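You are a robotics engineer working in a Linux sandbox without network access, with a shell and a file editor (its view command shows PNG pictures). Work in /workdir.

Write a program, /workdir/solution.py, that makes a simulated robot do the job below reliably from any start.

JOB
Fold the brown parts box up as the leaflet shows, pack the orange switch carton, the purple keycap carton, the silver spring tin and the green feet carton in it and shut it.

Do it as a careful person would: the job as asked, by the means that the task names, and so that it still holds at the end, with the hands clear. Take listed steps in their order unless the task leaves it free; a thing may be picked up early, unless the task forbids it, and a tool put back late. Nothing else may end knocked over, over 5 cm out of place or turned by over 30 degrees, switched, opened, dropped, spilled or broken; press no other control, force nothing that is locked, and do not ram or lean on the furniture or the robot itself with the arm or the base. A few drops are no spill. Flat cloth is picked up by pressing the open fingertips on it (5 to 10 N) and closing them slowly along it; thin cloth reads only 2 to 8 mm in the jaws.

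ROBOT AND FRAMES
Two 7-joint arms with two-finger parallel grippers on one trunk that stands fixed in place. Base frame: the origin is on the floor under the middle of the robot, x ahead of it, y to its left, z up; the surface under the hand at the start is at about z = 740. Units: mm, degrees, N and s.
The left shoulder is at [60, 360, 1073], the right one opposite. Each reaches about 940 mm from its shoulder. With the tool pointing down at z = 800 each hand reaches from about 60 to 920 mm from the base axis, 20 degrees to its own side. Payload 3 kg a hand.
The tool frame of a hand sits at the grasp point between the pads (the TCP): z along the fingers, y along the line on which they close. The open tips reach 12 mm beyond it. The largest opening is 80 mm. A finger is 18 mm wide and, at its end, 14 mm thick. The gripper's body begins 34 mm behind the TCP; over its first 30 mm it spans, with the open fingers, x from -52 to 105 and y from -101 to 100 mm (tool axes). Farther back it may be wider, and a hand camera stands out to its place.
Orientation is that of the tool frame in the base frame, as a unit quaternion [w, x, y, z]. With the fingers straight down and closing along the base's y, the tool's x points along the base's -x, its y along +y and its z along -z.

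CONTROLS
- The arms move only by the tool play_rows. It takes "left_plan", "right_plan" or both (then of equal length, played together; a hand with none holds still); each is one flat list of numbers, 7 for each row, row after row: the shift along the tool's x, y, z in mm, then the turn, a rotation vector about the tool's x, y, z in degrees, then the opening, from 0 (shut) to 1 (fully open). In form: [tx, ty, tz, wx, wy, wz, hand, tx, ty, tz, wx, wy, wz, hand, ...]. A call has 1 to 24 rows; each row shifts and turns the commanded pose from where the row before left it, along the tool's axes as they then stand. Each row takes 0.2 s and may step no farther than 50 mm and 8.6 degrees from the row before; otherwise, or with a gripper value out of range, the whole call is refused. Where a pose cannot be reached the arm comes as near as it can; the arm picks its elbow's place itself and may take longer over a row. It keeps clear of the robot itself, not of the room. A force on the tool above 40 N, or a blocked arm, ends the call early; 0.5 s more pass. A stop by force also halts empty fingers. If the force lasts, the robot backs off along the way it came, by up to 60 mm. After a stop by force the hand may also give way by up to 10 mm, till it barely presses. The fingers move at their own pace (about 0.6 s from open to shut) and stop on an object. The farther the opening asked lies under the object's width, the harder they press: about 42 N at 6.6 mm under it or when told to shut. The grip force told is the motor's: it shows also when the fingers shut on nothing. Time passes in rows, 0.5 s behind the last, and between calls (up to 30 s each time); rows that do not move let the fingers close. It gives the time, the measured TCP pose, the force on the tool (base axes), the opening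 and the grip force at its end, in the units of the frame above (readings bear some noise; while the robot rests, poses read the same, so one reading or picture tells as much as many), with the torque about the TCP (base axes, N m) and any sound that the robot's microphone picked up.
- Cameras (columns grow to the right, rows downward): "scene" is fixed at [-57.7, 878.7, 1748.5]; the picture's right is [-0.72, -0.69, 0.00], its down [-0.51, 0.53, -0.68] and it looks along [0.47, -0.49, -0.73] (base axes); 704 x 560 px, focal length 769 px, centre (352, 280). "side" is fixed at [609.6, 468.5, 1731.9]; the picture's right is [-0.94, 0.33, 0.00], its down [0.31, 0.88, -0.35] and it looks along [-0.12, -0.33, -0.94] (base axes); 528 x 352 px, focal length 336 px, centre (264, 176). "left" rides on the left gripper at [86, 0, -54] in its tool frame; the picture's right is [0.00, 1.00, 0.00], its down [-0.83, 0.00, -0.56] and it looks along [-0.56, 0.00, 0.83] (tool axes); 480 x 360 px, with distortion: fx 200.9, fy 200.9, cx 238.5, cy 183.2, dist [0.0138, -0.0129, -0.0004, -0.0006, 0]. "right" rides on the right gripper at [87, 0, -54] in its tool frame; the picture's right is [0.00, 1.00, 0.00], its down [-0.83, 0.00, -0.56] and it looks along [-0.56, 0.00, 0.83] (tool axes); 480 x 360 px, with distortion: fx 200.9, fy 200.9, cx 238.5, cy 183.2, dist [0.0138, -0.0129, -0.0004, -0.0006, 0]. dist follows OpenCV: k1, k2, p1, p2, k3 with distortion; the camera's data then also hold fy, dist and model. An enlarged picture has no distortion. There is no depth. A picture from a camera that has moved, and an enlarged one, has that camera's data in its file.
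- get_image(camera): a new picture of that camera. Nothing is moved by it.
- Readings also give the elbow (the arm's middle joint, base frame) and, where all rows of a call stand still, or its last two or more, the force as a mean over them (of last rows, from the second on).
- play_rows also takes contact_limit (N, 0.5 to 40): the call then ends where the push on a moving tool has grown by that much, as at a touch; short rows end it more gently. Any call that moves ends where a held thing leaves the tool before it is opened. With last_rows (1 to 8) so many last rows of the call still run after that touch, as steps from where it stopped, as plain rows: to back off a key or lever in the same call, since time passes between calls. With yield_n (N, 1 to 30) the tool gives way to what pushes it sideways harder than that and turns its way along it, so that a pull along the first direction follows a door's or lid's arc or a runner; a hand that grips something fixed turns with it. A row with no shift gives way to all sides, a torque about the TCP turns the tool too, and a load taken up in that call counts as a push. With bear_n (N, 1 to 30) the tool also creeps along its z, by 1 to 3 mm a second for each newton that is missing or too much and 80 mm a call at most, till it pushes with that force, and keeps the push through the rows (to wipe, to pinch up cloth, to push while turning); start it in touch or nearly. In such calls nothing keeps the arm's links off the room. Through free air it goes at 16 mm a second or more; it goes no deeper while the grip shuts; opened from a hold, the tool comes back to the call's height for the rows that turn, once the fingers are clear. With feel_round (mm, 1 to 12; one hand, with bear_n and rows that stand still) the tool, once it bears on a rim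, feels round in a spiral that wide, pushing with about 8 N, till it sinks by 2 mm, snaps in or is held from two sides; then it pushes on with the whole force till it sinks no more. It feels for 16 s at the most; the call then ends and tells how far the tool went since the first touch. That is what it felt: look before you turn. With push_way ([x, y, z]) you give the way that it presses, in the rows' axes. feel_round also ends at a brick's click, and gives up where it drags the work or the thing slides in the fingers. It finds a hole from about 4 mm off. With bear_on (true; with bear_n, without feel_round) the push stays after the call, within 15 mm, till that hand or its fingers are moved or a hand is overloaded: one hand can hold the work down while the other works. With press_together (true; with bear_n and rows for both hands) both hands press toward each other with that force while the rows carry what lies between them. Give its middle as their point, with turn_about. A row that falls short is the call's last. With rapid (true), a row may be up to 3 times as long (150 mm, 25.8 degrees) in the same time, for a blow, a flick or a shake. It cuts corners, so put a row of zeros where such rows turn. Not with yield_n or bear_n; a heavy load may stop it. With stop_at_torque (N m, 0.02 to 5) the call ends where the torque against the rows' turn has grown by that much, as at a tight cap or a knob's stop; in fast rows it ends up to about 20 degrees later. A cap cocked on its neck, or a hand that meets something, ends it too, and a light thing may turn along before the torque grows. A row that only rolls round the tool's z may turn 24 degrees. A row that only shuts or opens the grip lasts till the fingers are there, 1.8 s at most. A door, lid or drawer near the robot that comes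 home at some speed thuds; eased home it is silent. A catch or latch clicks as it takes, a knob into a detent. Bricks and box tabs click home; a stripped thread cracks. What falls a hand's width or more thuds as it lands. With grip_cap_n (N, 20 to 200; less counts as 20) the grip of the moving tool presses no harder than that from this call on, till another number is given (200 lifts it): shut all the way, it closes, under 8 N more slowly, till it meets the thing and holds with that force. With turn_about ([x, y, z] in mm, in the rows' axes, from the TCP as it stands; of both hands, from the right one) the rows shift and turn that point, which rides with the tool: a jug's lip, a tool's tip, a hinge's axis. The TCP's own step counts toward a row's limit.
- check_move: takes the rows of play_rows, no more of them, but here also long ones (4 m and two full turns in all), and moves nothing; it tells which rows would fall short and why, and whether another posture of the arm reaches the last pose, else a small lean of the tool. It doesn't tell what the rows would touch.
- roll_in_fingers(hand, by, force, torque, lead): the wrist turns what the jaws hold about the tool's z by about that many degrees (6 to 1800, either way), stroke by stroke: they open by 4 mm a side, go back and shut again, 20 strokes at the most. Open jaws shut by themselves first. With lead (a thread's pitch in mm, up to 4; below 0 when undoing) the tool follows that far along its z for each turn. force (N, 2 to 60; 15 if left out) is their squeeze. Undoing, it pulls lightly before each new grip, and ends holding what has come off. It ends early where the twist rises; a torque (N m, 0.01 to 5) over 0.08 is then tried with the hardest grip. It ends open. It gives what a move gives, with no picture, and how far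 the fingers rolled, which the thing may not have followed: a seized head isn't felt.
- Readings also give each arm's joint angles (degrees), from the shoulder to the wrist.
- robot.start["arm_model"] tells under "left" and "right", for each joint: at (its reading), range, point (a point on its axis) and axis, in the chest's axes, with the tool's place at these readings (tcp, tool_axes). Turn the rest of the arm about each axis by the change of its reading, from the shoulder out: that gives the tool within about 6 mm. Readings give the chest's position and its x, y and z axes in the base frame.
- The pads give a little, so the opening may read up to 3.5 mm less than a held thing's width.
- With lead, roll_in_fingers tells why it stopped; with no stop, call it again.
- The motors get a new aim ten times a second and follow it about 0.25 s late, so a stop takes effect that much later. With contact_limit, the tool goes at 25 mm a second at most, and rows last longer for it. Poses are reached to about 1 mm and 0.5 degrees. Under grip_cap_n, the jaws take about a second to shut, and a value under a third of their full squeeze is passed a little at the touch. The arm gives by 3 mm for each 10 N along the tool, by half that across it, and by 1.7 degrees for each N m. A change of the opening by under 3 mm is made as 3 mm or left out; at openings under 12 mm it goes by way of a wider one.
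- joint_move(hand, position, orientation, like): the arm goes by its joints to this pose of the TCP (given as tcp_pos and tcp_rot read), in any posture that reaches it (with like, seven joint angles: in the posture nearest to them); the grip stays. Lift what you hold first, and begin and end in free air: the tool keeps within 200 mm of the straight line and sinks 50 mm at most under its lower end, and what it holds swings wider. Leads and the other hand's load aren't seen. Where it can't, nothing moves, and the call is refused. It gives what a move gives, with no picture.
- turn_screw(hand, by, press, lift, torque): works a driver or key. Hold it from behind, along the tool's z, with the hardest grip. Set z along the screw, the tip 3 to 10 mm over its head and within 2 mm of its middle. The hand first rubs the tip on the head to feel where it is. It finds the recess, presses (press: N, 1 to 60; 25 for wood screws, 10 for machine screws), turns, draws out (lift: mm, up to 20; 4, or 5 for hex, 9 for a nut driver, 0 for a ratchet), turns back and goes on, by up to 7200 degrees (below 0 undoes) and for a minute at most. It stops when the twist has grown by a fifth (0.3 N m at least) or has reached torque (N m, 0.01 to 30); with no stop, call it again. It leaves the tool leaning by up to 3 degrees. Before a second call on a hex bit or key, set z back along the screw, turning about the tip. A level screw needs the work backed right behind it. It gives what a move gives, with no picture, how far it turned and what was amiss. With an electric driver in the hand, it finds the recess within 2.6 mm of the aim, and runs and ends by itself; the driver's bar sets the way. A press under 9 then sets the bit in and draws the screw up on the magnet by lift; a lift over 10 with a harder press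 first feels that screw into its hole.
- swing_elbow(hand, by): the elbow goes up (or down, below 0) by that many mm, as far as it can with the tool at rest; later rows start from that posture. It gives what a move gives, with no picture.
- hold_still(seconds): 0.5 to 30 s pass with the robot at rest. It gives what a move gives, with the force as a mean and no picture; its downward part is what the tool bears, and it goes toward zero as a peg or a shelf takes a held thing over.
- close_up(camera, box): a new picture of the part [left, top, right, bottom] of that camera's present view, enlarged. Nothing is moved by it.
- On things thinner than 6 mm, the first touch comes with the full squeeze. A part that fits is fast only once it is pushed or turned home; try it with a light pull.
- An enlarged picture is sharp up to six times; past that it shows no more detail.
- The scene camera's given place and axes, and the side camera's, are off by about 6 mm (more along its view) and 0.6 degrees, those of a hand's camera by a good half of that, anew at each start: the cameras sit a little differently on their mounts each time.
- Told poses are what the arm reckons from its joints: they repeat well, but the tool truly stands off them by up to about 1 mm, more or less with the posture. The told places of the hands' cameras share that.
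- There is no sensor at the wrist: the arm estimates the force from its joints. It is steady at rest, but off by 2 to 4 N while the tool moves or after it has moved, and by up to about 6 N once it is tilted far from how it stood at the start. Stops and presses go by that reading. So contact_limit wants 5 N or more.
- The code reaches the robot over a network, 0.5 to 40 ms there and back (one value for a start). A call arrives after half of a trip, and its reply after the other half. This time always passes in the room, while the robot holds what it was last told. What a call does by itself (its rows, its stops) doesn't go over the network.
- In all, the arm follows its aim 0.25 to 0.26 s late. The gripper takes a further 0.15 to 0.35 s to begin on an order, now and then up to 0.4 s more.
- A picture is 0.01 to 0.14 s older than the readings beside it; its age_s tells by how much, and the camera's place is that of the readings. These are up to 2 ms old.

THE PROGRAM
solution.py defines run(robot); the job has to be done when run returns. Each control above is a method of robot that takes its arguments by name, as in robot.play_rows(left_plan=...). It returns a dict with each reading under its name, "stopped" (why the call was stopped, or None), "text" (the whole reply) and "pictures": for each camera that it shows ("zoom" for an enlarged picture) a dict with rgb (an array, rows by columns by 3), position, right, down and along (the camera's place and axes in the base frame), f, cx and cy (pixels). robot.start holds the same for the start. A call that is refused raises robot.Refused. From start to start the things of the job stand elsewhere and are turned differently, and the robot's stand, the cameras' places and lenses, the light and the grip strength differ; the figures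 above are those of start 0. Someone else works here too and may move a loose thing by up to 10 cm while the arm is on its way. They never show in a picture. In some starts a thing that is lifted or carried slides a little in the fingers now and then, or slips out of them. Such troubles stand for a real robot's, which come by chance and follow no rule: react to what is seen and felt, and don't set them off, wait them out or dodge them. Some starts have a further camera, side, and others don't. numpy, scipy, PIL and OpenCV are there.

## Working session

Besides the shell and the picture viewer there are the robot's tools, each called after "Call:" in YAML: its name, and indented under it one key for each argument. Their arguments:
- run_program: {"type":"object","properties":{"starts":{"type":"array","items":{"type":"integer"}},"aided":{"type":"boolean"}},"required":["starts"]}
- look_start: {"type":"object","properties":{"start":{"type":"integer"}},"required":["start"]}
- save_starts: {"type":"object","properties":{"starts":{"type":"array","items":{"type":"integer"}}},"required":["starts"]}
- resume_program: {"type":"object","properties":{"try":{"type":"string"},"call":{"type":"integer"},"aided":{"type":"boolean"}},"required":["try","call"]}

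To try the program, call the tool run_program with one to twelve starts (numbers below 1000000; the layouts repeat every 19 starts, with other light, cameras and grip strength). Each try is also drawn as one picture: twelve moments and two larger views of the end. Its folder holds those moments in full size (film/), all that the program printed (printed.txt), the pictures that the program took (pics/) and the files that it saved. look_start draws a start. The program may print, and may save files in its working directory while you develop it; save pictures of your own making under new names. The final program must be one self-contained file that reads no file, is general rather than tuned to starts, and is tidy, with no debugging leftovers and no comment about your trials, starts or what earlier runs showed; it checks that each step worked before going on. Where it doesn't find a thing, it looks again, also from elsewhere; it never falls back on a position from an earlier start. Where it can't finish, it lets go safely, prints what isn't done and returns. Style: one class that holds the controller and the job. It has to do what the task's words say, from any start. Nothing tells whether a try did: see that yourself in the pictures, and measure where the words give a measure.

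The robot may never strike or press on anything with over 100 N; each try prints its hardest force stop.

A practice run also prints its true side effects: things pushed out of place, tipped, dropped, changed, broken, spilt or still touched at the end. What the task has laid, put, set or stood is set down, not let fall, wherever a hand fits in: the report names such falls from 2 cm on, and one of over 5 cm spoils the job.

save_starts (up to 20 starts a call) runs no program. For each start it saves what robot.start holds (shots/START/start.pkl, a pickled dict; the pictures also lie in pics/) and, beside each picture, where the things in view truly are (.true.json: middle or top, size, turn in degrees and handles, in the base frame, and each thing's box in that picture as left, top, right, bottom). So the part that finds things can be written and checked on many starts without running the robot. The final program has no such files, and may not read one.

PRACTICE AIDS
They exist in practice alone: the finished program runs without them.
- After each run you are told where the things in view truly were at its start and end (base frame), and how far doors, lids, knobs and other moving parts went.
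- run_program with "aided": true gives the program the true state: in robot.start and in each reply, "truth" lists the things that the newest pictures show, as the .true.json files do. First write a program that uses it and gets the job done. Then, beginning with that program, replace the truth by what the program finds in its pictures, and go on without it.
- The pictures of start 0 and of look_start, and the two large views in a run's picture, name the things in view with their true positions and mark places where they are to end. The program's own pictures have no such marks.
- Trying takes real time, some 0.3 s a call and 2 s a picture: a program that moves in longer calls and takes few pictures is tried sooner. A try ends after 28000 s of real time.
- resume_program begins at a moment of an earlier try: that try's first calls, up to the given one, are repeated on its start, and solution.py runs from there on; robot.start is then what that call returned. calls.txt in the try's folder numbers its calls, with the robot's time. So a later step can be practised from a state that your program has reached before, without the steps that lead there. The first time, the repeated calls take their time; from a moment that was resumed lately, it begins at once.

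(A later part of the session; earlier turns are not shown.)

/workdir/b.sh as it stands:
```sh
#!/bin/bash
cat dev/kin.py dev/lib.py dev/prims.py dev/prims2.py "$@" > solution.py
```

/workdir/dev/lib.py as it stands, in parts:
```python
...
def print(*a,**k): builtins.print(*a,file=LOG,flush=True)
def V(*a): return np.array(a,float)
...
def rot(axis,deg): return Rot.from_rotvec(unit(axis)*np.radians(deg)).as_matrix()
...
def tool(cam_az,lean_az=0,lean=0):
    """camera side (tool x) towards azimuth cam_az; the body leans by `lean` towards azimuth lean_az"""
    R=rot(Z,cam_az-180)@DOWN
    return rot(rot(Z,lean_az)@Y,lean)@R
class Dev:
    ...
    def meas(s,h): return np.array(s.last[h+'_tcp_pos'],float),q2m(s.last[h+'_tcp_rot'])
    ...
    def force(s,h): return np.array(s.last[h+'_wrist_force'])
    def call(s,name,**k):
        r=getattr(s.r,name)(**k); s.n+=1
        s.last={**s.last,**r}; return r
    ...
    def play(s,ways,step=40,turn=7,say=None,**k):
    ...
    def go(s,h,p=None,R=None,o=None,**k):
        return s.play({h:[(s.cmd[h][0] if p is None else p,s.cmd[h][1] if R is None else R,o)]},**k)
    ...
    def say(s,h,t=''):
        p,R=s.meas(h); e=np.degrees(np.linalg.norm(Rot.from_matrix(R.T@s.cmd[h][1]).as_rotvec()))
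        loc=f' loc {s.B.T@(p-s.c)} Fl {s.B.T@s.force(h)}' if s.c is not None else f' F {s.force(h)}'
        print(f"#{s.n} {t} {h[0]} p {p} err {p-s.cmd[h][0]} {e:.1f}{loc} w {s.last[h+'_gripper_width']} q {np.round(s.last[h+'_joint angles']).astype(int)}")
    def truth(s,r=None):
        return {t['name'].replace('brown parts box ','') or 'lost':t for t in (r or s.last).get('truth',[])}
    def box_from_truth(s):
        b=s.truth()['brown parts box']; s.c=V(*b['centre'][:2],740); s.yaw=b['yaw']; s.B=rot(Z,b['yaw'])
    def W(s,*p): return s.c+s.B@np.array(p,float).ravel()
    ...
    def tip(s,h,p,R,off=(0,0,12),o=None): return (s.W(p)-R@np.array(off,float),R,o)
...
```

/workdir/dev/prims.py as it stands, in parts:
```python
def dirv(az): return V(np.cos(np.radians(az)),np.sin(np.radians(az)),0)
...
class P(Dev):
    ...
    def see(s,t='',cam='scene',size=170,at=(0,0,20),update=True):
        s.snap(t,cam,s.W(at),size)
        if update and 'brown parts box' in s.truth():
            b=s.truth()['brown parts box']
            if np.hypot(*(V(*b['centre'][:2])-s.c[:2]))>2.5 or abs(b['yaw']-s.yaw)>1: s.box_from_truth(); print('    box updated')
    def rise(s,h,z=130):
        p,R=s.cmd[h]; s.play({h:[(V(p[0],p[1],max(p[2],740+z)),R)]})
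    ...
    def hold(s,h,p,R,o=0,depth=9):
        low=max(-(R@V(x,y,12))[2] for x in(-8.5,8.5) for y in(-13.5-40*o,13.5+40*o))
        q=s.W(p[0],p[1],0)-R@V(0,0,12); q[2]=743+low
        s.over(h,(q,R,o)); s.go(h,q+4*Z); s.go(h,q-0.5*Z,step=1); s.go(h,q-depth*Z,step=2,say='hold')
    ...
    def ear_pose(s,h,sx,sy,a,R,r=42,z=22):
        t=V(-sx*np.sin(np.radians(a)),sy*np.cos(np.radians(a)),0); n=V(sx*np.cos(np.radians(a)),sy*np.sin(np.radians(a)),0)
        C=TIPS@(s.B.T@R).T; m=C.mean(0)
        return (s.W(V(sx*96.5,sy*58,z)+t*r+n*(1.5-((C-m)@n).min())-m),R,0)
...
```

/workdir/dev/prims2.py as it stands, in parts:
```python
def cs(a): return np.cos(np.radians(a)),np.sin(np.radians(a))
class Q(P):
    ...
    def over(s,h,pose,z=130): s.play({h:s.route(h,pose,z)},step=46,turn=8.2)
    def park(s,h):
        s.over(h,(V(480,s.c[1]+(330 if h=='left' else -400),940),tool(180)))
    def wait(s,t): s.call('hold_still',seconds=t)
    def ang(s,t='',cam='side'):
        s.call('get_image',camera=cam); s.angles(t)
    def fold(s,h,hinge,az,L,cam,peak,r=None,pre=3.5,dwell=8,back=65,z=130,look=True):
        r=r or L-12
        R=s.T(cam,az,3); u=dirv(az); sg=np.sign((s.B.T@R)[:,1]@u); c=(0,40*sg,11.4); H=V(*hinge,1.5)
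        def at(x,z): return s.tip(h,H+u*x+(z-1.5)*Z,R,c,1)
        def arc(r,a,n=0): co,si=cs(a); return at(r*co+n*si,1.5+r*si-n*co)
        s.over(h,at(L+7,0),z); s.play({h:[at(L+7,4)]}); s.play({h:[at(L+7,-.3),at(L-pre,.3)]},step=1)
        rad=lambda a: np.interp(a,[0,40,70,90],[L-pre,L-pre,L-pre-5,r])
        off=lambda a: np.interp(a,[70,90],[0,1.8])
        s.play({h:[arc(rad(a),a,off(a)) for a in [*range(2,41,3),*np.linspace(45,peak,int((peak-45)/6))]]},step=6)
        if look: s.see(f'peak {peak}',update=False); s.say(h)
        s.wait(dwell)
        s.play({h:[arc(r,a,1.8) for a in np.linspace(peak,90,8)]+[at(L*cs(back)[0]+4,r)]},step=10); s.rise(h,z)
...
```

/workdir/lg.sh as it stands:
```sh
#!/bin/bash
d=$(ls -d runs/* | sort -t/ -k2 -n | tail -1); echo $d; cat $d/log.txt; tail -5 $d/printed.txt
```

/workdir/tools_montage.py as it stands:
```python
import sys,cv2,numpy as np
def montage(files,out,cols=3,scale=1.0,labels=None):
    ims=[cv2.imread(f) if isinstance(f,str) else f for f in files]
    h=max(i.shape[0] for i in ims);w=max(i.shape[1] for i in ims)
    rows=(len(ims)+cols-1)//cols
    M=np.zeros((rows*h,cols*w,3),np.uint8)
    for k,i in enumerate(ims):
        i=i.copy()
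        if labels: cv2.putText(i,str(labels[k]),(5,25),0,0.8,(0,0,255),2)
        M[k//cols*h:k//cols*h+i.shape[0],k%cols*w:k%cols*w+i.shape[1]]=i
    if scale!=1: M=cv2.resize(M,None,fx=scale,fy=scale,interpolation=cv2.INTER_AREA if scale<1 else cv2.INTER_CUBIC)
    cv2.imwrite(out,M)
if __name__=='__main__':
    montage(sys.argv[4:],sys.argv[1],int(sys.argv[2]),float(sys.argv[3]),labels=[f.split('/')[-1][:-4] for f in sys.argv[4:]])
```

```bash
cd /workdir; cat runs/010_start4/log.txt | head -12; cat > dev/e12.py <<'EOF'
import re
def run(robot):
    d=Q(robot); d.ang(); d.box_from_truth()
    d.park('left')
    for rn,Rr in (('barY',tool(180)),('barX',tool(270)),('barX lean15',tool(270,270,15))):
        d.over('right',(V(540,100,800),Rr,0)); d.go('right',V(540,100,800))
        for ln,Rl in (('barY',tool(180)),('barX',tool(90))):
            for az in (90,135,165,45,10):
                d.over('left',(V(540,400,800),Rl,1),z=60) if az==90 else None
                a=V(540,100,800)+dirv(az)*300; b=V(540,100,800)
                rows=d.rows('left',[(a,Rl,1)]+[(a+(b-a)*t,Rl,1) for t in np.linspace(0,1,21)[1:]])
                t=d.call('check_move',left_plan=rows)['text']
                m=re.search(r'row (\d+)',t)
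                print(rn,'|',ln,az,'dist',300-15*(int(m.group(1))-1) if m else None,t[:150].replace('\n',' '))
EOF
./b.sh dev/e12.py
```

```text
100 0 peak 100.0 rest 44.9 [-2.7 -2.4 -2.5]
100 0 peak 100.3 rest 45.9 [-1.2 -1.7 -1.7]
100 0 peak 101.3 rest 53.8 [-3.5 -3.  -1.1]
100 5 peak 101.6 rest 58.7 [-1.9 -1.4 -0.9]
100 30 peak 102.1 rest 59.6 [-1.8 -0.8 -1.1]
135 0 peak 135.6 rest 68.8 [-4.7 -3.2  0.1]
135 0 peak 135.7 rest 72.2 [-4.2 -4.1  1.4]
135 5 peak 136.0 rest 79.7 [-3.8 -3.5  1.6]
135 30 peak 135.8 rest 80.7 [-5.3 -2.8  0.4]
135 30 peak 135.7 rest 80.7 [-4.9 -2.3  1. ]
80.7
```

Call:
resume_program:
  try: "012_start4"
  call: 40
  aided: true

```text
start 4: the program ran to its end; ended at 92 s after 44 calls; force stops 0; side effects: none; picture: runs/016_start4/film.png
truly, at the start (base frame, mm): brown parts box middle [554.0, 134.0, 741.0], turned -78.0 degrees; orange switch carton middle [437.0, -211.0, 754.0], turned 50.0 degrees; brown parts box inside top [556.0, 134.0, 743.0], turned -78.0 degrees; purple keycap carton middle [558.0, -193.0, 753.0], turned 43.0 degrees; silver spring tin middle [490.0, -266.0, 753.0], turned 47.0 degrees; green feet carton middle [505.0, -137.0, 753.0], turned 53.0 degrees; teal t-shirt middle [529.0, -536.0, 786.0], its own corners (two of the hem, then the upper outer ends) [[627.0, -579.0, 742.0], [595.0, -560.0, 741.0], [626.0, -496.0, 770.0], [625.0, -510.0, 744.0]], the middle of its top edge [470.0, -515.0, 819.0], 12% lying open; brown parts box left back ear middle [614.0, 270.0, 741.0], turned to 0.0 degrees (shut 90.0, open 0.0); brown parts box left lid wing middle [699.0, 276.0, 741.0], turned to 0.0 degrees (shut 90.0, open 0.0); brown parts box back wall middle [639.0, 151.0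, 741.0], turned to -0.0 degrees (shut 90.0, open 0.0); brown parts box lid middle [718.0, 167.0, 741.0], turned to -0.0 degrees (shut 90.0, open 0.0); blue order tray middle [496.0, -204.0, 746.0], turned 47.0 degrees; brown parts box left side middle [530.0, 253.0, 741.0], turned to 0.0 degrees (shut 90.0, open 0.0); brown parts box lid flap middle [793.0, 183.0, 741.0], turned to 0.0 degrees (shut 90.0, open 0.0); brown parts box right lid wing middle [743.0, 60.0, 741.0], turned to 0.0 degrees (shut 90.0, open 0.0); brown parts box right back ear middle [663.0, 33.0, 741.0], turned to 0.0 degrees (shut 90.0, open 0.0)
truly, at the end (base frame, mm): brown parts box middle [532.0, 224.0, 742.0], turned 1.0 degrees; orange switch carton middle [437.0, -211.0, 754.0], turned 50.0 degrees; brown parts box inside top [531.0, 225.0, 743.0], turned 1.0 degrees; purple keycap carton middle [558.0, -193.0, 753.0], turned 43.0 degrees; silver spring tin middle [490.0, -266.0, 753.0], turned 47.0 degrees; green feet carton middle [505.0, -137.0, 753.0], turned 53.0 degrees; brown parts box wall top middle [534.0, 110.0, 742.0], turned to 0.7 degrees (shut 90.0, open 0.0); brown parts box lid middle [528.0, 391.0, 741.0], turned to 0.0 degrees (shut 90.0, open 0.0); brown parts box inner wall middle [535.0, 82.0, 742.0], turned to 0.0 degrees (shut 90.0, open 0.0); brown parts box front wall middle [533.0, 137.0, 742.0], turned to -0.0 degrees (shut 90.0, open 0.0); brown parts box lid flap middle [526.0, 467.0, 742.0], turned to 0.7 degrees (shut 90.0, open 0.0); brown parts box back wall middle [530.0, 310.0, 742.0], turned to -0.0 degrees (shut 90.0, open 0.0); brown parts box right lid wing middle [638.0, 396.0, 742.0], turned to 0.5 degrees (shut 90.0, open 0.0); brown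 parts box right front ear middle [654.0, 139.0, 742.0], turned to 0.1 degrees (shut 90.0, open 0.0); brown parts box left lid wing middle [418.0, 391.0, 742.0], turned to 0.6 degrees (shut 90.0, open 0.0); brown parts box left front ear middle [412.0, 134.0, 742.0], turned to 0.2 degrees (shut 90.0, open 0.0)
truly, parts that move: brown parts box left back ear turns from 90 (shut) to 0 (open) degrees: 0 at the start, 0 to 0.1 on the way, 0.1 at the end; brown parts box left lid wing turns from 90 (shut) to 0 (open) degrees: 0 at the start, 0 to 0.6 on the way, 0.6 at the end; brown parts box back wall turns from 90 (shut) to 0 (open) degrees: -0 at the start, -0 to -0 on the way, -0 at the end; brown parts box lid turns from 90 (shut) to 0 (open) degrees: -0 at the start, -0 to -0 on the way, 0 at the end; brown parts box left side turns from 90 (shut) to 0 (open) degrees: 0 at the start, 0 to 0.2 on the way, 0.2 at the end; brown parts box lid flap turns from 90 (shut) to 0 (open) degrees: 0 at the start, 0 to 0.7 on the way, 0.7 at the end; brown parts box right lid wing turns from 90 (shut) to 0 (open) degrees: 0 at the start, 0 to 0.5 on the way, 0.5 at the end; brown parts box right back ear turns from 90 (shut) to 0 (open) degrees: 0 at the start, 0 to 0.3 on the way, 0.3 at the end
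```

```bash
cd /workdir; ./lg.sh | cut -c1-190
```

```text
runs/016_start4
#1  ANG [532.0, 224.0, 742.0] 1.0 0 bw=-0 fw=-0 iw=0 lfe=0 llw=1 lid=0 lf=1 rfe=0 rlw=0 wt=1
barY | barY 90 dist 75 left hand would fall short: row 16, 17, 18, 19, 20, 21 (row 16: the arm would meet the other arm; short by 15.0 mm and 0.0 degrees; no clear posture r
barY | barY 135 dist 195 left hand would fall short: row 8, 13, 14, 15, 16, 17, 18, 19, 20, 21 (row 8: the arm would meet the other arm; short by 14.0 mm and 0.0 degrees; no c
barY | barY 165 dist 195 left hand would fall short: row 8, 9, 10, 11, 12, 13, 14, 15, 16, 17, 18, 19, 20, 21 (row 8: the arm would meet the other arm; short by 6.0 mm and 0.0
barY | barY 45 dist 75 left hand would fall short: row 16, 17, 18, 19, 20, 21 (row 16: the arm would meet the other arm; short by 18.0 mm and 0.0 degrees; no clear posture r
barY | barY 10 dist 195 left hand would fall short: row 8, 9, 10, 11, 12, 13, 14, 15, 16, 17, 18, 19, 20, 21 (row 8: the arm would meet the other arm; short by 15.0 mm and 0.
barY | barX 90 dist 90 left hand would fall short: row 15, 16, 17, 18, 19, 20, 21 (row 15: the arm would meet the other arm; short by 7.0 mm and 0.0 degrees; no clear postur
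barY | barX 135 dist 195 left hand would fall short: row 8, 13, 14, 15, 16, 17, 18, 19, 20, 21 (row 8: the arm would meet the other arm; short by 8.0 mm and 0.0 degrees; no cl
barY | barX 165 dist 195 left hand would fall short: row 8, 9, 10, 11, 12, 13, 14, 15, 16, 17, 18, 19, 20, 21 (row 8: the arm would meet the other arm; short by 7.0 mm and 0.0
barY | barX 45 dist 75 left hand would fall short: row 16, 17, 18, 19, 20, 21 (row 16: the arm would meet the other arm; short by 18.0 mm and 0.0 degrees; no clear posture r
barY | barX 10 dist 195 left hand would fall short: row 8, 9, 10, 11, 12, 13, 14, 15, 16, 17, 18, 19, 20, 21 (row 8: the arm would meet the other arm; short by 15.0 mm and 0.
barX | barY 90 dist 90 left hand would fall short: row 15, 16, 17, 18, 19, 20, 21 (row 15: the arm would meet the other arm; short by 14.0 mm and 0.0 degrees; no clear postu
barX | barY 135 dist 180 left hand would fall short: row 9, 15, 16, 17, 18, 19, 20, 21 (row 9: the arm would meet the other arm; short by 14.0 mm and 0.0 degrees; no clear pos
barX | barY 165 dist 180 left hand would fall short: row 9, 10, 11, 12, 13, 14, 15, 16, 17, 18, 19, 20, 21 (row 9: the arm would meet the other arm; short by 6.0 mm and 0.0 de
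barX | barY 45 dist 75 left hand would fall short: row 16, 17, 18, 19, 20, 21 (row 16: the arm would meet the other arm; short by 18.0 mm and 0.0 degrees; no clear posture r
barX | barY 10 dist 195 left hand would fall short: row 8, 9, 10, 11, 12, 13, 14, 15, 16, 17, 18, 19, 20, 21 (row 8: the arm would meet the other arm; short by 15.0 mm and 0.
barX | barX 90 dist 75 left hand would fall short: row 16, 17, 18, 19, 20, 21 (row 16: the arm would meet the other arm; short by 15.0 mm and 0.0 degrees; no clear posture r
barX | barX 135 dist 180 left hand would fall short: row 9, 15, 16, 17, 18, 19, 20, 21 (row 9: the arm would meet the other arm; short by 15.0 mm and 0.0 degrees; no clear pos
barX | barX 165 dist 180 left hand would fall short: row 9, 10, 11, 12, 13, 14, 15, 16, 17, 18, 19, 20, 21 (row 9: the arm would meet the other arm; short by 6.0 mm and 0.0 de
barX | barX 45 dist 75 left hand would fall short: row 16, 17, 18, 19, 20, 21 (row 16: the arm would meet the other arm; short by 18.0 mm and 0.0 degrees; no clear posture r
barX | barX 10 dist 195 left hand would fall short: row 8, 9, 10, 11, 12, 13, 14, 15, 16, 17, 18, 19, 20, 21 (row 8: the arm would meet the other arm; short by 15.0 mm and 0.
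barX lean15 | barY 90 dist 45 left hand would fall short: row 18, 19, 20, 21 (row 18: the arm would meet the other arm; short by 7.0 mm and 0.0 degrees; no clear posture reaches th
barX lean15 | barY 135 dist 165 left hand would fall short: row 10, 18, 19, 20, 21 (row 10: the arm would meet the other arm; short by 7.0 mm and 0.0 degrees; no clear posture reache
barX lean15 | barY 165 dist 150 left hand would fall short: row 11, 12, 13, 14, 15, 16, 17, 18, 19, 20, 21 (row 11: the arm would meet the other arm; short by 8.0 mm and 0.0 degrees;
barX lean15 | barY 45 dist 45 left hand would fall short: row 18, 19, 20, 21 (row 18: the arm would meet the other arm; short by 15.0 mm and 0.0 degrees; no clear posture reaches t
barX lean15 | barY 10 dist 75 left hand would fall short: row 16, 17, 18, 19, 20, 21 (row 16: the arm would meet the other arm; short by 4.0 mm and 0.0 degrees; no clear posture re
barX lean15 | barX 90 dist 45 left hand would fall short: row 18, 19, 20, 21 (row 18: the arm would meet the other arm; short by 7.0 mm and 0.0 degrees; no clear posture reaches th
barX lean15 | barX 135 dist 165 left hand would fall short: row 10, 18, 19, 20, 21 (row 10: the arm would meet the other arm; short by 8.0 mm and 0.0 degrees; no clear posture reache
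barX lean15 | barX 165 dist 150 left hand would fall short: row 11, 12, 13, 14, 15, 16, 17, 18, 19, 20, 21 (row 11: the arm would meet the other arm; short by 7.0 mm and 0.0 degrees;
barX lean15 | barX 45 dist 45 left hand would fall short: row 18, 19, 20, 21 (row 18: the arm would meet the other arm; short by 15.0 mm and 0.0 degrees; no clear posture reaches t
barX lean15 | barX 10 dist 75 left hand would fall short: row 16, 17, 18, 19, 20, 21 (row 16: the arm would meet the other arm; short by 4.0 mm and 0.0 degrees; no clear posture re
```

```bash
cd /workdir
cat topview.py | head -40; python3 - <<'EOF'
import json,pickle
for s in range(19):
    T={}
    import glob
    for f in glob.glob(f'shots/{s}/pics/*.true.json'):
        for t in json.load(open(f))['things']: T[t['name']]=t
    b=T.get('brown parts box',{});tr=T.get('blue order tray',{})
    st=pickle.load(open(f'shots/{s}/start.pkl','rb'))
    print(s,b.get('centre'),b.get('yaw'),tr.get('centre'),tr.get('yaw'),[k for k in T if 'parts box' not in k and 'carton' not in k and 'tin' not in k and 'order' not in k],list(st['pictures']),st['left_tcp_pos'],st['right_tcp_pos'])
EOF
```

```text
import pickle,cv2,numpy as np
from tools_montage import montage
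ims=[]
for i in range(19):
    s=pickle.load(open(f'shots/{i}/start.pkl','rb'));p=s['pictures']['side']
    Yg,Xg=np.meshgrid(np.arange(650,-450,-3.),np.arange(1100,150,-3.))
    P=np.stack([Xg,Yg,740+0*Xg],-1)-p['position']
    z=P@p['along'];u=P@p['right']/z*p['f']+p['cx'];v=P@p['down']/z*p['f']+p['cy']
    I=cv2.remap(p['rgb'][...,::-1].copy(),u.astype('f4'),v.astype('f4'),cv2.INTER_CUBIC)
    for x in(300,800): cv2.line(I,(0,(1100-x)//3),(400,(1100-x)//3),(0,255,0),1)
    cv2.line(I,(650//3,0),(650//3,400),(0,255,0),1)
    ims.append(I)
montage(ims,'tmp/m1.png',5,1,list(range(19)))
0 [546.0, 277.0, 741.0] -4.0 None None [] ['scene', 'right', 'left', 'side'] [519.6, 241.9, 997.3] [580.4, -149.3, 1051.3]
1 [487.0, 188.0, 741.0] 44.0 [471.0, -143.0, 746.0] -10.0 [] ['scene', 'right', 'left', 'side'] [611.7, 258.9, 977.2] [553.5, -217.2, 984.5]
2 [544.0, 262.0, 741.0] -35.0 [574.0, -153.0, 746.0] 140.0 [] ['scene', 'right', 'left', 'side'] [483.8, 191.7, 1001.0] [496.5, -176.1, 1070.7]
3 [557.0, 257.0, 741.0] -7.0 None None [] ['scene', 'right', 'left', 'side'] [553.3, 257.2, 1054.9] [582.4, -255.1, 1053.9]
4 [554.0, 134.0, 741.0] -78.0 [496.0, -204.0, 746.0] 47.0 ['teal t-shirt'] ['scene', 'right', 'left', 'side'] [655.9, 221.5, 1049.0] [593.2, -371.3, 997.7]
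5 [642.0, 201.0, 741.0] -47.0 [639.0, -205.0, 746.0] -18.0 [] ['scene', 'right', 'left', 'side'] [607.7, 212.5, 1076.6] [586.3, -255.2, 1060.6]
6 [581.0, 241.0, 741.0] 57.0 [690.0, -181.0, 746.0] -28.0 [] ['scene', 'right', 'left', 'side'] [567.9, 225.4, 1073.5] [609.3, -191.0, 1077.3]
7 [555.0, 113.0, 741.0] -99.0 [595.0, -184.0, 746.0] -72.0 ['teal t-shirt'] ['scene', 'right', 'left', 'side'] [405.4, 66.0, 1083.1] [497.5, -329.6, 974.4]
8 [525.0, 262.0, 741.0] -41.0 [493.0, -173.0, 746.0] 100.0 [] ['scene', 'right', 'left', 'side'] [610.6, 235.2, 1001.2] [557.1, -252.5, 989.8]
9 [470.0, 262.0, 741.0] -133.0 [458.0, -186.0, 746.0] -48.0 [] ['scene', 'right', 'left', 'side'] [641.5, 252.6, 1044.3] [528.4, -159.6, 1052.5]
10 [512.0, 193.0, 741.0] 0.0 None None [] ['scene', 'right', 'left', 'side'] [511.7, 103.7, 979.2] [564.0, -387.1, 1061.6]
11 [491.0, 319.0, 741.0] 23.0 [514.0, -145.0, 746.0] 12.0 [] ['scene', 'right', 'left', 'side'] [505.3, 331.2, 1033.7] [634.3, -164.3, 1029.7]
12 [597.0, 182.0, 741.0] -14.0 [533.0, -173.0, 746.0] -158.0 [] ['scene', 'right', 'left', 'side'] [627.5, 307.7, 1029.5] [544.8, -315.3, 1044.7]
13 [464.0, 283.0, 741.0] -43.0 [436.0, -169.0, 746.0] -65.0 ['teal t-shirt'] ['scene', 'right', 'left', 'side'] [521.6, 237.4, 1068.7] [526.7, -285.6, 1008.6]
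14 [526.0, 215.0, 741.0] -62.0 [483.0, -110.0, 746.0] 110.0 [] ['scene', 'right', 'left', 'side'] [511.3, 224.8, 1034.7] [484.1, -177.9, 1057.6]
15 [456.0, 42.0, 741.0] -15.0 [504.0, -271.0, 746.0] 76.0 ['teal t-shirt'] ['scene', 'right', 'left', 'side'] [408.4, 42.0, 1082.1] [551.0, -418.1, 1057.5]
16 [435.0, 203.0, 741.0] -80.0 [478.0, -109.0, 746.0] 98.0 [] ['scene', 'right', 'left', 'side'] [578.0, 279.2, 1068.9] [627.4, -212.0, 989.2]
17 [484.0, 248.0, 741.0] 44.0 [441.0, -169.0, 746.0] 104.0 [] ['scene', 'right', 'left', 'side'] [559.6, 288.8, 1073.0] [613.7, -220.1, 1042.7]
18 [544.0, 266.0, 741.0] 169.0 [428.0, -192.0, 746.0] -66.0 [] ['scene', 'right', 'left', 'side'] [547.1, 252.5, 1042.8] [540.1, -210.9, 1046.0]
```

```bash
cd /workdir; python3 topview.py; python3 - <<'EOF'
import pickle
for s in (0,5,15):
    st=pickle.load(open(f'/workdir/shots/{s}/start.pkl','rb'))
    print({k:v for k,v in st.items() if k not in('pictures','arm_model','text','truth') and not k.startswith(('left_','right_'))})
EOF
```

```text
{'stopped': None, 'time': 0.0, 'chest position': [-0.1, -0.1, 1072.9], 'chest axes': [[1.0, 0.0004, 0.0], [-0.0004, 1.0, 0.0], [0.0, 0.0, 1.0]]}
{'stopped': None, 'time': 0.0, 'chest position': [-0.1, 0.2, 1072.9], 'chest axes': [[1.0, 0.0004, 0.0], [-0.0004, 1.0, 0.0], [0.0, 0.0, 1.0]]}
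{'stopped': None, 'time': 0.0, 'chest position': [0.2, -0.1, 1073.2], 'chest axes': [[1.0, 0.0004, 0.0], [-0.0004, 1.0, 0.0], [0.0, 0.0, 1.0]]}
```

View /workdir/tmp/m1.png

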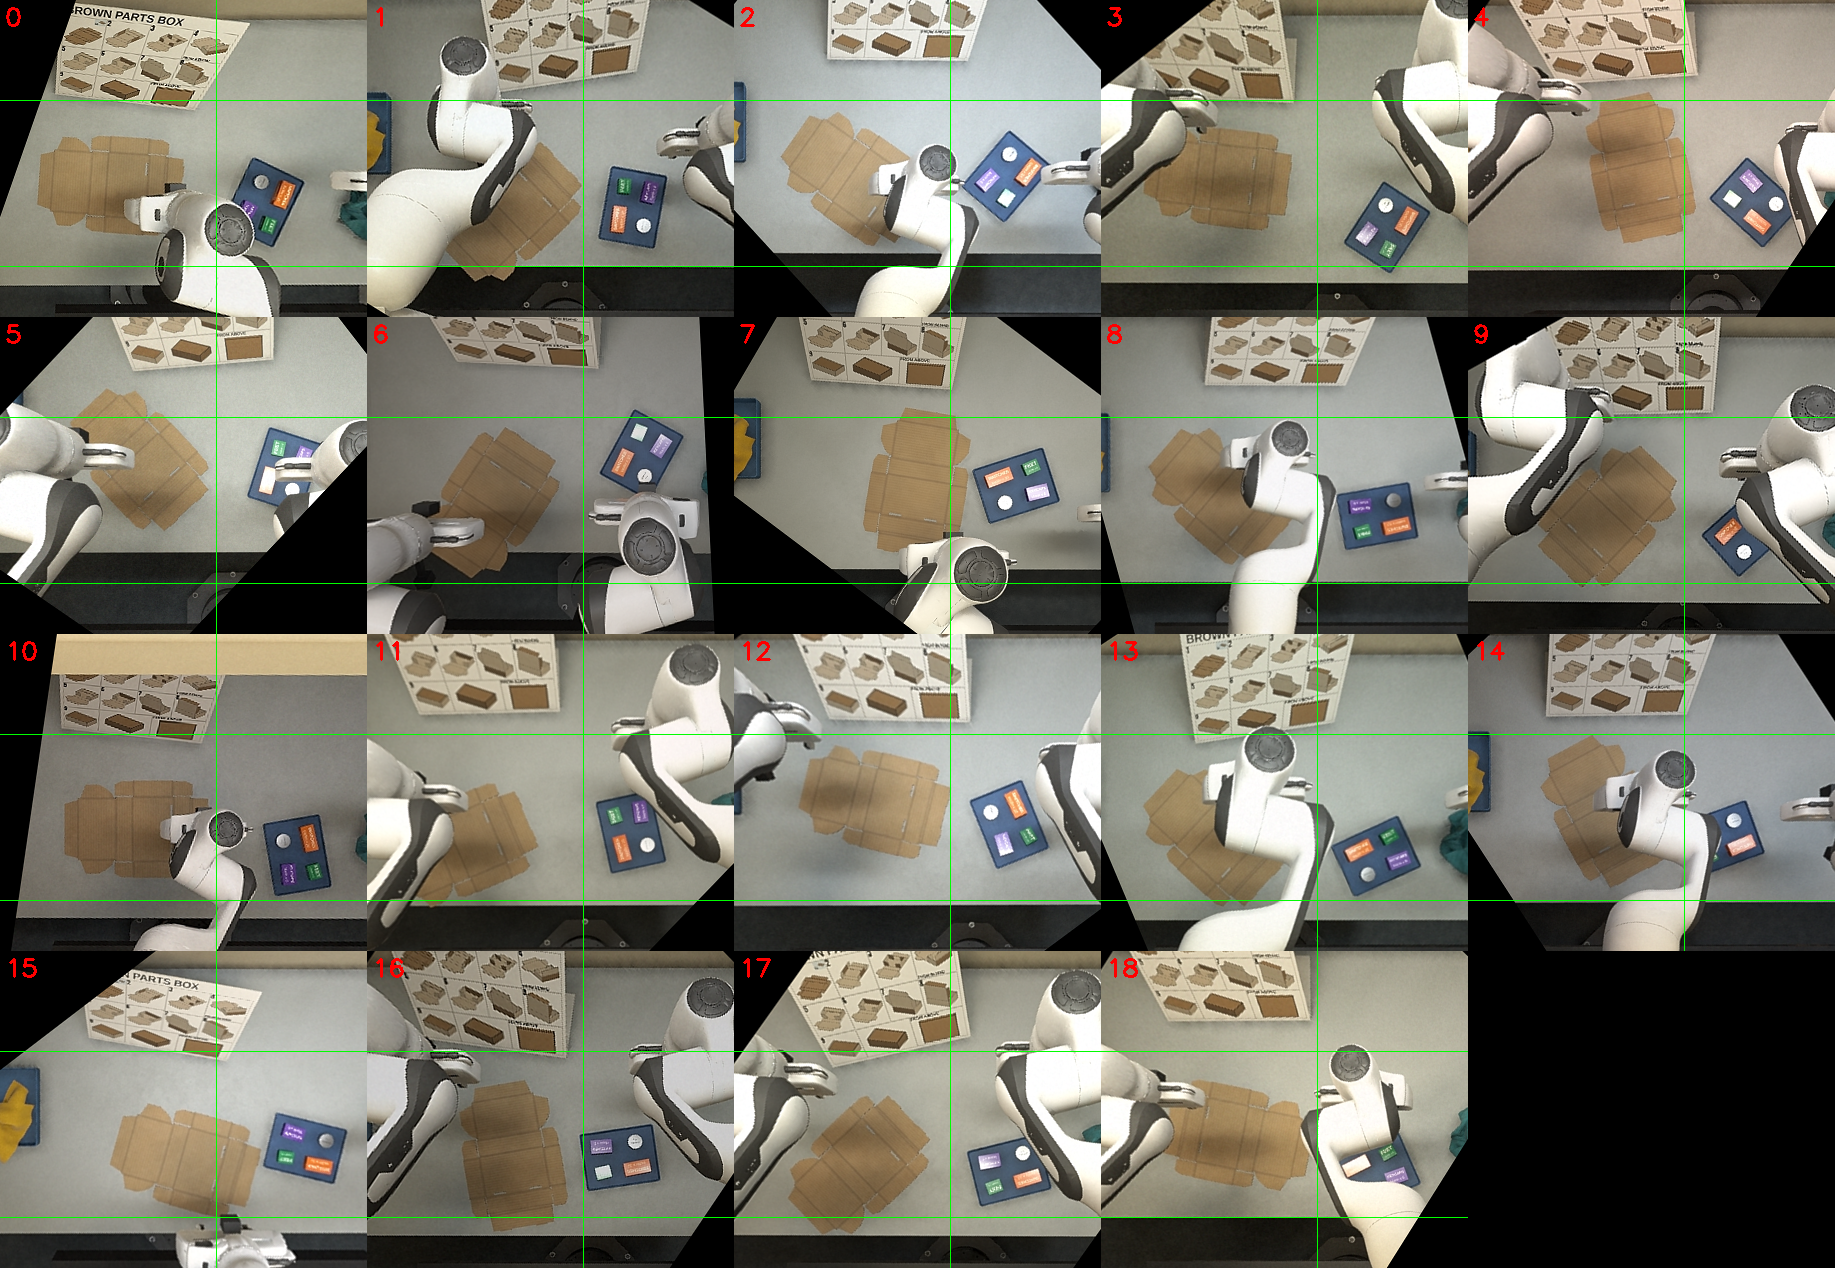

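```bash
cd /workdir
python3 - <<'EOF'
s=open('dev/prims2.py').read()
s=s[:s.index('    def fold')]+'''    def padpose(s,h,hinge,az,cam):
        u=dirv(az); sg=np.sign((s.B.T@s.T(cam))[:,1]@u); H=V(*hinge,0)
        def at(x,z,lean=2.5,o=1): return s.tip(h,H+u*x+z*Z,s.T(cam,az,lean),(0,40*o*sg,12),o)
        return at
    def raise_edge(s,h,at,L,pre=5.5,top=70,z=130):
        s.over(h,at(L+5,0),z); s.play({h:[at(L+5,5)]}); s.play({h:[at(L+5,-1)]},step=1)
        z0=-1+s.meas(h)[0][2]-s.cmd[h][0][2]+.6
        s.play({h:[at(L+5,z0),at(L+5,z0),at(L-pre,z0)]},step=1,say=f'preload z0={z0:.1f}')
        rad=lambda a: np.interp(a,[0,40,70],[L-pre,L-pre,L-pre-4])
        s.play({h:[at(rad(a)*cs(a)[0],z0+rad(a)*cs(a)[1]) for a in [*range(2,41,3),*range(45,top+1,5)]]},step=5)
    def crease(s,h,at,r,peak,dwell=8,start=75,lean=18):
        arc=lambda a,n=1.5: at(r*cs(a)[0]+n*cs(a)[1],1.5+r*cs(a)[1]-n*cs(a)[0],np.interp(a,[60,100],[2.5,lean]) if start>70 else lean)
        s.play({h:[arc(a) for a in np.linspace(start,peak,int((peak-start)/6))]},step=6)
        s.ang(f'peak {peak}'); s.wait(dwell)
        s.play({h:[arc(a) for a in np.linspace(peak,65,10)]},step=10); s.rise(h)
    def hold_floor(s,h,sx,X=60,lean=12):
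        s.hold(h,(sx*X,0),s.T(0 if sx>0 else 180,0 if sx>0 else 180,lean),.6,depth=10)
    def pinch(s,h,sx,Y=0,lean=0,cam=270,z=24,press=0):
        R=s.T(cam,90,lean); f=lambda z,o: s.tip(h,(sx*96.5,Y,z),R,(0,0,12),o)
        s.over(h,f(z,.6)); s.play({h:[f(z,.6)]},step=25); s.play({h:[f(z,0)]})
        if press: s.play({h:[f(z-press,0)]},step=1.5)
        s.say(h,'pinch')
    def release(s,h,o=.6):
        p,R=s.meas(h); s.play({h:[(p,R,0)]}); s.play({h:[(p,R,o)]}); s.rise(h)
    def carry(s,h,c,yaw,xmax,ymin):
        p,R=s.cmd[h]; l=s.B.T@(p-s.c)+3*Z; Rl=s.B.T@R; dy=(yaw-s.yaw+180)%360-180; way=[]
        O=np.array([(sx*x,y,0) for sx in(-1,1) for x,y in((75,264),(133,201),(146,-98),(134,-117),(90,-166))]); mid=V(0,45,0)
        m0=s.W(mid); m1=V(*c,740)+rot(Z,yaw)@mid
        for t in np.linspace(0,1,25):
            B=rot(Z,s.yaw+dy*t); cc=m0+(m1-m0)*t-B@mid; o=O@B.T+cc
            k=min(1,6*t); cc=cc+k*V(-max(0,o[:,0].max()-xmax),max(0,ymin-o[:,1].min()),0)
            way.append((cc+B@l,B@Rl,0))
        s.play({h:way},step=15,turn=5); s.c=cc; s.yaw=yaw; s.B=B; s.go(h,s.cmd[h][0]-3*Z)
    def ear(s,h,sx,sy,peak,cam,r=42,z=31,dwell=8):
        R=s.T(cam); f=lambda a: s.ear_pose(h,sx,sy,a,R,r,z)
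        e=f(0); e0=(e[0]+s.B@V(sx*18,0,0),R,0)
        s.over(h,e0); s.play({h:[e0]})
        s.play({h:[f(a) for a in np.linspace(0,peak,20)]},step=8)
        s.see(f'ear peak {peak}',update=False); s.wait(dwell)
        s.play({h:[f(a) for a in np.linspace(peak,65,8)]},step=10); s.rise(h)
'''
open('dev/prims2.py','w').write(s)
EOF
cat > dev/e13.py <<'EOF'
def run(robot):
    d=Q(robot); d.box_from_truth(); L=49.5
    d.park('left'); d.hold_floor('right',1,70,15)
    h='left'; at=d.padpose(h,(-96.5,0),180,270)
    d.raise_edge(h,at,L); d.ang('lifted')
    d.play({h:[at(6,27,0)]+[at(6,27,0,o) for o in np.linspace(1,.12,10)]+[at(0,27,0,0)]*3},step=5); d.say(h,'pinched')
    d.park('right'); d.carry(h,(490,200),-90,765,35); d.wait(3); d.release(h,1); d.see('carried'); d.box_from_truth()
    d.hold_floor('left',-1,65)
    h='right'; at=d.padpose(h,(96.5,0),0,270); d.raise_edge(h,at,L); d.crease(h,at,37,140); d.see('right side')
    d.park('left'); d.hold_floor('right',1,60)
    h='left'; at=d.padpose(h,(-96.5,0),180,270); d.over(h,at(L,22,18)); d.play({h:[at(L,22,18)]}); d.crease(h,at,37,140,start=55); d.see('left side')
    d.park('left'); d.pinch('right',1,0,press=5)
    d.ear('left',-1,1,145,180); d.see('lbe'); d.ear('left',-1,-1,145,180); d.see('lfe')
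    d.release('right'); d.park('right'); d.pinch('left',-1,0,press=5)
    d.ear('right',1,1,145,0); d.see('rbe'); d.ear('right',1,-1,145,0); d.see('rfe')
    d.release('left'); d.park('left'); d.see('end')
EOF
./b.sh dev/e13.py
```

```text
(no output)
```

Call:
run_program:
  starts: [4]
  aided: true

```text
start 4: the program ran to its end; ended at 217 s after 99 calls; force stops 0; side effects: none; picture: runs/017_start4/film.png
truly, at the start (base frame, mm): brown parts box middle [554.0, 134.0, 741.0], turned -78.0 degrees; orange switch carton middle [437.0, -211.0, 754.0], turned 50.0 degrees; brown parts box inside top [556.0, 134.0, 743.0], turned -78.0 degrees; purple keycap carton middle [558.0, -193.0, 753.0], turned 43.0 degrees; silver spring tin middle [490.0, -266.0, 753.0], turned 47.0 degrees; green feet carton middle [505.0, -137.0, 753.0], turned 53.0 degrees; teal t-shirt middle [529.0, -536.0, 786.0], its own corners (two of the hem, then the upper outer ends) [[627.0, -579.0, 742.0], [595.0, -560.0, 741.0], [626.0, -496.0, 770.0], [625.0, -510.0, 744.0]], the middle of its top edge [470.0, -515.0, 819.0], 12% lying open; brown parts box left back ear middle [614.0, 270.0, 741.0], turned to 0.0 degrees (shut 90.0, open 0.0); brown parts box left lid wing middle [699.0, 276.0, 741.0], turned to 0.0 degrees (shut 90.0, open 0.0); brown parts box back wall middle [639.0, 151.0, 741.0], turned to -0.0 degrees (shut 90.0, open 0.0); brown parts box lid middle [718.0, 167.0, 741.0], turned to -0.0 degrees (shut 90.0, open 0.0); blue order tray middle [496.0, -204.0, 746.0], turned 47.0 degrees; brown parts box left side middle [530.0, 253.0, 741.0], turned to 0.0 degrees (shut 90.0, open 0.0); brown parts box lid flap middle [793.0,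 183.0, 741.0], turned to 0.0 degrees (shut 90.0, open 0.0); brown parts box right lid wing middle [743.0, 60.0, 741.0], turned to 0.0 degrees (shut 90.0, open 0.0); brown parts box right back ear middle [663.0, 33.0, 741.0], turned to 0.0 degrees (shut 90.0, open 0.0)
truly, at the end (base frame, mm): brown parts box middle [520.0, 213.0, 742.0], turned -83.0 degrees; brown parts box inside top [522.0, 213.0, 743.0], turned -83.0 degrees; purple keycap carton middle [558.0, -193.0, 753.0], turned 43.0 degrees; green feet carton middle [505.0, -137.0, 753.0], turned 53.0 degrees; brown parts box right front ear middle [446.0, 103.0, 766.0], turned to 1.5 degrees (shut 90.0, open 0.0); brown parts box right side middle [533.0, 113.0, 766.0], turned to 80.4 degrees (shut 90.0, open 0.0); brown parts box front wall middle [435.0, 202.0, 742.0], turned to 0.0 degrees (shut 90.0, open 0.0); brown parts box wall top middle [407.0, 199.0, 742.0], turned to -0.0 degrees (shut 90.0, open 0.0); brown parts box inner wall middle [380.0, 195.0, 742.0], turned to -0.0 degrees (shut 90.0, open 0.0); brown parts box right back ear middle [618.0, 125.0, 766.0], turned to 1.4 degrees (shut 90.0, open 0.0); brown parts box back wall middle [606.0, 224.0, 742.0], turned to -0.0 degrees (shut 90.0, open 0.0); brown parts box left front ear middle [418.0, 322.0, 742.0], turned to -0.0 degrees (shut 90.0, open 0.0); brown parts box left side middle [505.0, 333.0, 742.0], turned to 0.7 degrees (shut 90.0, open 0.0); brown parts box right lid wing middle [703.0, 125.0, 742.0], turned to 0.2 degrees (shut 90.0, open 0.0); yellow duster middle [643.0, 707.0, 767.0], its own corners [[660.0, 665.0, 745.0], [758.0, 703.0, 745.0], [683.0, 642.0, 745.0], [529.0, 713.0, 741.0]], 25% lying open; brown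 parts box lid middle [686.0, 234.0, 741.0], turned to 0.0 degrees (shut 90.0, open 0.0)
truly, parts that move: brown parts box left back ear turns from 90 (shut) to 0 (open) degrees: 0 at the start, 0 to 0.1 on the way, 0.1 at the end; brown parts box left lid wing turns from 90 (shut) to 0 (open) degrees: 0 at the start, 0 to 0 on the way, 0 at the end; brown parts box back wall turns from 90 (shut) to 0 (open) degrees: -0 at the start, -0 to 0.1 on the way, -0 at the end; brown parts box lid turns from 90 (shut) to 0 (open) degrees: -0 at the start, -0.1 to -0 on the way, 0 at the end; brown parts box left side turns from 90 (shut) to 0 (open) degrees: 0 at the start, 0 to 0.7 on the way, 0.7 at the end; brown parts box lid flap turns from 90 (shut) to 0 (open) degrees: 0 at the start, 0 to 0 on the way, 0 at the end; brown parts box right lid wing turns from 90 (shut) to 0 (open) degrees: 0 at the start, 0 to 0.2 on the way, 0.2 at the end; brown parts box right back ear turns from 90 (shut) to 0 (open) degrees: 0 at the start, -3.7 to 1.5 on the way, 1.4 at the end
```

```bash
cd /workdir; ./lg.sh | cut -c1-170
```

```text
runs/017_start4
#5 hold r p [569.1  62.6 756.9] err [-0.1  0.1 10.1] 0.3 loc [73.  -0.1 16.9] Fl [ 1.7 -8.3 21.6] w 48.0 q [ 17  48  21 104  -4  25 -67]
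#9 preload z0=1.4 l p [532.9 237.3 755.1] err [-0.1  4.4  0. ] 0.5 loc [-105.4    0.8   15.1] Fl [-9.5 -1.  -0.5] w 80.0 q [ 11  28   3 137   2  13  24]
#9 OFF l p [532.9 237.3 755.1] err [-0.1  4.4  0. ] 0.5 loc [-105.4    0.8   15.1] Fl [-9.5 -1.  -0.5] w 80.0 q [ 11  28   3 137   2  13  24]
   #10 GAP 13
#11 lifted ANG [556.0, 134.0, 741.0] -78.0 0 bw=0 fw=0 iw=-0 lbe=0 lfe=-0 ls=0 rbe=0 rfe=0 rs=0 wt=-0
#12 pinched l p [534.5 227.7 779.7] err [ 0.6 -0.7  0.7] 0.4 loc [-95.7   0.4  39.7] Fl [ 1.5 -2.2 -2.3] w 0.0 q [ 15  25   0 137  -1  18  28]
#21 carried ANG [556.0, 134.0, 741.0] -79.0 0 bw=0 fw=0 iw=-0 lbe=0 lfe=-0 llw=-0 ls=0 lid=-0 wt=-0
    box updated
#25 hold l p [544.4 199.5 756.4] err [ 1.3 -0.8  9.9] 0.3 loc [-66.5   1.1  16.4] Fl [ 0.6 -9.  21.7] w 48.0 q [  0  31  17 135  12  10 -77]
#29 preload z0=1.2 r p [576.5  30.  754.6] err [ 1.2 -4.8 -0.3] 0.4 loc [106.    0.3  14.6] Fl [ 7.9 -0.7  0.9] w 80.0 q [ 25  46  12 103 -12  32  33]
#29 OFF r p [576.5  30.  754.6] err [ 1.2 -4.8 -0.3] 0.4 loc [106.    0.3  14.6] Fl [ 7.9 -0.7  0.9] w 80.0 q [ 25  46  12 103 -12  32  33]
   #30 GAP 7
   #31 GAP 2
#32 peak 140 ANG [557.0, 134.0, 741.0] -78.0 0 bw=0 fw=0 iw=-0 lbe=0 lfe=-0 ls=1 rbe=-2 rfe=-2 rs=136 wt=-0
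   #34 GAP 8
#36 right side ANG [557.0, 134.0, 741.0] -78.0 0 bw=0 fw=0 iw=-0 lbe=0 lfe=-0 ls=1 rbe=-1 rfe=-1 rs=80 wt=-0
#41 hold r p [567.9  73.8 756.4] err [-0.   1.1  9.9] 0.2 loc [61.4  0.2 16.4] Fl [ 0.8 -6.6 20.7] w 48.0 q [ 11  52  29 100 -24  29 -51]
   #44 GAP 1
#45 peak 140 ANG [557.0, 135.0, 741.0] -78.0 0 bw=0 fw=0 iw=-0 lbe=0 lfe=-0 ls=1 rbe=-1 rfe=-1 rs=80 wt=-0
#49 left side ANG [558.0, 135.0, 741.0] -78.0 0 bw=0 fw=0 iw=-0 lbe=0 lfe=-0 ls=1 rbe=-1 rfe=-1 rs=80 wt=-0
#54 pinch r p [574.4  40.5 776.4] err [-0.   1.2  5.4] 0.2 loc [95.3  0.2 36.4] Fl [ 0.1 -3.2  8.5] w 2.7 q [ 28  43  10 102 -12  36  34]
   #57 GAP 2
#58 ear peak 145 ANG [559.0, 136.0, 741.0] -79.0 0 bw=0 fw=0 lbe=0 lfe=-0 ls=1 lid=-0 rbe=-1 rfe=-1 rs=90 wt=0
#62 lbe ANG [559.0, 136.0, 741.0] -79.0 0 bw=0 fw=0 lbe=0 llw=0 ls=1 lid=-0 rbe=-1 rfe=-1 rs=90 wt=0
    box updated
   #65 GAP 3
#66 ear peak 145 ANG [559.0, 137.0, 741.0] -79.0 0 bw=0 fw=0 iw=-0 lbe=0 lfe=-0 ls=1 rbe=-1 rfe=-1 rs=90 wt=0
#70 lfe ANG [559.0, 137.0, 741.0] -79.0 0 bw=0 fw=0 iw=-0 lfe=-0 ls=1 rbe=-1 rfe=-1 rlw=0 rs=90 wt=-0
#78 pinch l p [541.6 229.8 771.2] err [ 1.  -0.9  0.2] 0.1 loc [-95.4   0.8  31.2] Fl [ 0.7 -1.7 -1.7] w 0.0 q [  9  27   5 136  -7  18  31]
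   #81 GAP 3
#82 ear peak 145 ANG [520.0, 193.0, 741.0] -79.0 0 bw=0 fw=0 lbe=0 ls=1 lid=0 rbe=2 rfe=-1 rlw=0 rs=80 wt=-0
#86 rbe ANG [521.0, 193.0, 741.0] -78.0 0 bw=-0 fw=0 lbe=0 lfe=-0 ls=1 lid=0 rbe=2 rlw=0 rs=80 wt=-0
    box updated
   #89 GAP 8
   SHORT right row 8 (row 8: the arm would meet the other arm; short by 5.0 mm and 0.0 degrees)
#90 ear peak 145 ANG [521.0, 212.0, 742.0] -83.0 0 bw=-0 fw=0 iw=-0 lbe=0 ls=1 lid=0 rbe=1 rfe=2 rs=81 wt=-0
   #92 GAP 8
   SHORT right row 1 (row 1: the arm would meet the other arm; short by 9.0 mm and 0.0 degrees)
   #93 GAP 7
   SHORT right row 2 (row 2: the arm would meet the other arm; short by 29.0 mm and 0.0 degrees)
#94 rfe ANG [520.0, 213.0, 742.0] -83.0 0 bw=-0 fw=0 iw=-0 lbe=0 ls=1 lid=0 rbe=1 rfe=2 rs=80 wt=-0
    box updated
   #95 GAP 8
   #96 GAP 8
   #97 GAP 7
#99 end ANG [520.0, 213.0, 742.0] -83.0 0 bw=-0 fw=0 iw=-0 lfe=-0 ls=1 rbe=1 rfe=2 rlw=0 rs=80 wt=-0
```

```bash
cd /workdir; cat > dev/e14.py <<'EOF'
def run(robot):
    d=Q(robot); d.box_from_truth(); L=49.5
    d.park('left'); d.hold_floor('right',1,75,18)
    h='left'; H=V(-96.5,0,0); u=dirv(180)
    def test(name,cam,lean,ref,o,dz,pre,step):
        R=d.T(cam,180,lean); at=lambda x,z: d.tip(h,H+u*x+z*Z,R,ref,o)
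        d.over(h,at(L+5,0),35); d.play({h:[at(L+5,5)]}); d.play({h:[at(L+5,-1.5)]},step=1)
        zc=-1.5+d.meas(h)[0][2]-d.cmd[h][0][2]; z0=zc+dz
        d.play({h:[at(L+5,z0),at(L-pre,z0)]},step=1); F=d.B.T@d.force(h); xm=(d.B.T@(d.meas(h)[0]-at(L,0)[0]))@u
        d.play({h:[at(L-pre,zc+3),at(L-pre-1,zc+10)]},step=step)
        zm=d.meas(h)[0][2]-at(0,zc)[0][2]
        d.call('get_image',camera='side'); a=d.truth()['left side']['now']
        d.play({h:[at(L-pre,zc+1),at(L+5,zc+1),at(L+5,20)]},step=3)
        d.call('get_image',camera='side'); b=d.truth()
        print(name,f'lean {lean} dz {dz} pre {pre} step {step}: zc {zc:.1f} x {xm:.1f} F {F} rose {zm:.1f} edge {49.5*np.sin(np.radians(a)):.1f} rest',b['left side']['now'],b['brown parts box']['centre'])
    sg=np.sign((d.B.T@d.T(270))[:,1]@u)
    pad=lambda *a: test('pad',270,a[0],(0,40*sg,12),1,*a[1:])
    pad(2.5,.6,5.5,2.3); pad(2.5,0,5.5,2.3); pad(2.5,-1,5.5,2.3); pad(2.5,-1,3,2.3); pad(2.5,-1,8,2.3); pad(2.5,-1,5.5,.7); pad(2.5,-1,5.5,5); pad(4,-1,5.5,2.3); pad(2.5,.6,5.5,.7); pad(2.5,1.2,5.5,2.3)
    for lean in(-2,0,3): test('back',270,lean,(0,-13.5*sg,12),0,-.5,6,2.3)
    for lean in(-2,0,3): test('side',180,lean,(-8.7,0,12),0,-.5,6,2.3)
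EOF
./b.sh dev/e14.py
```

```text
(no output)
```

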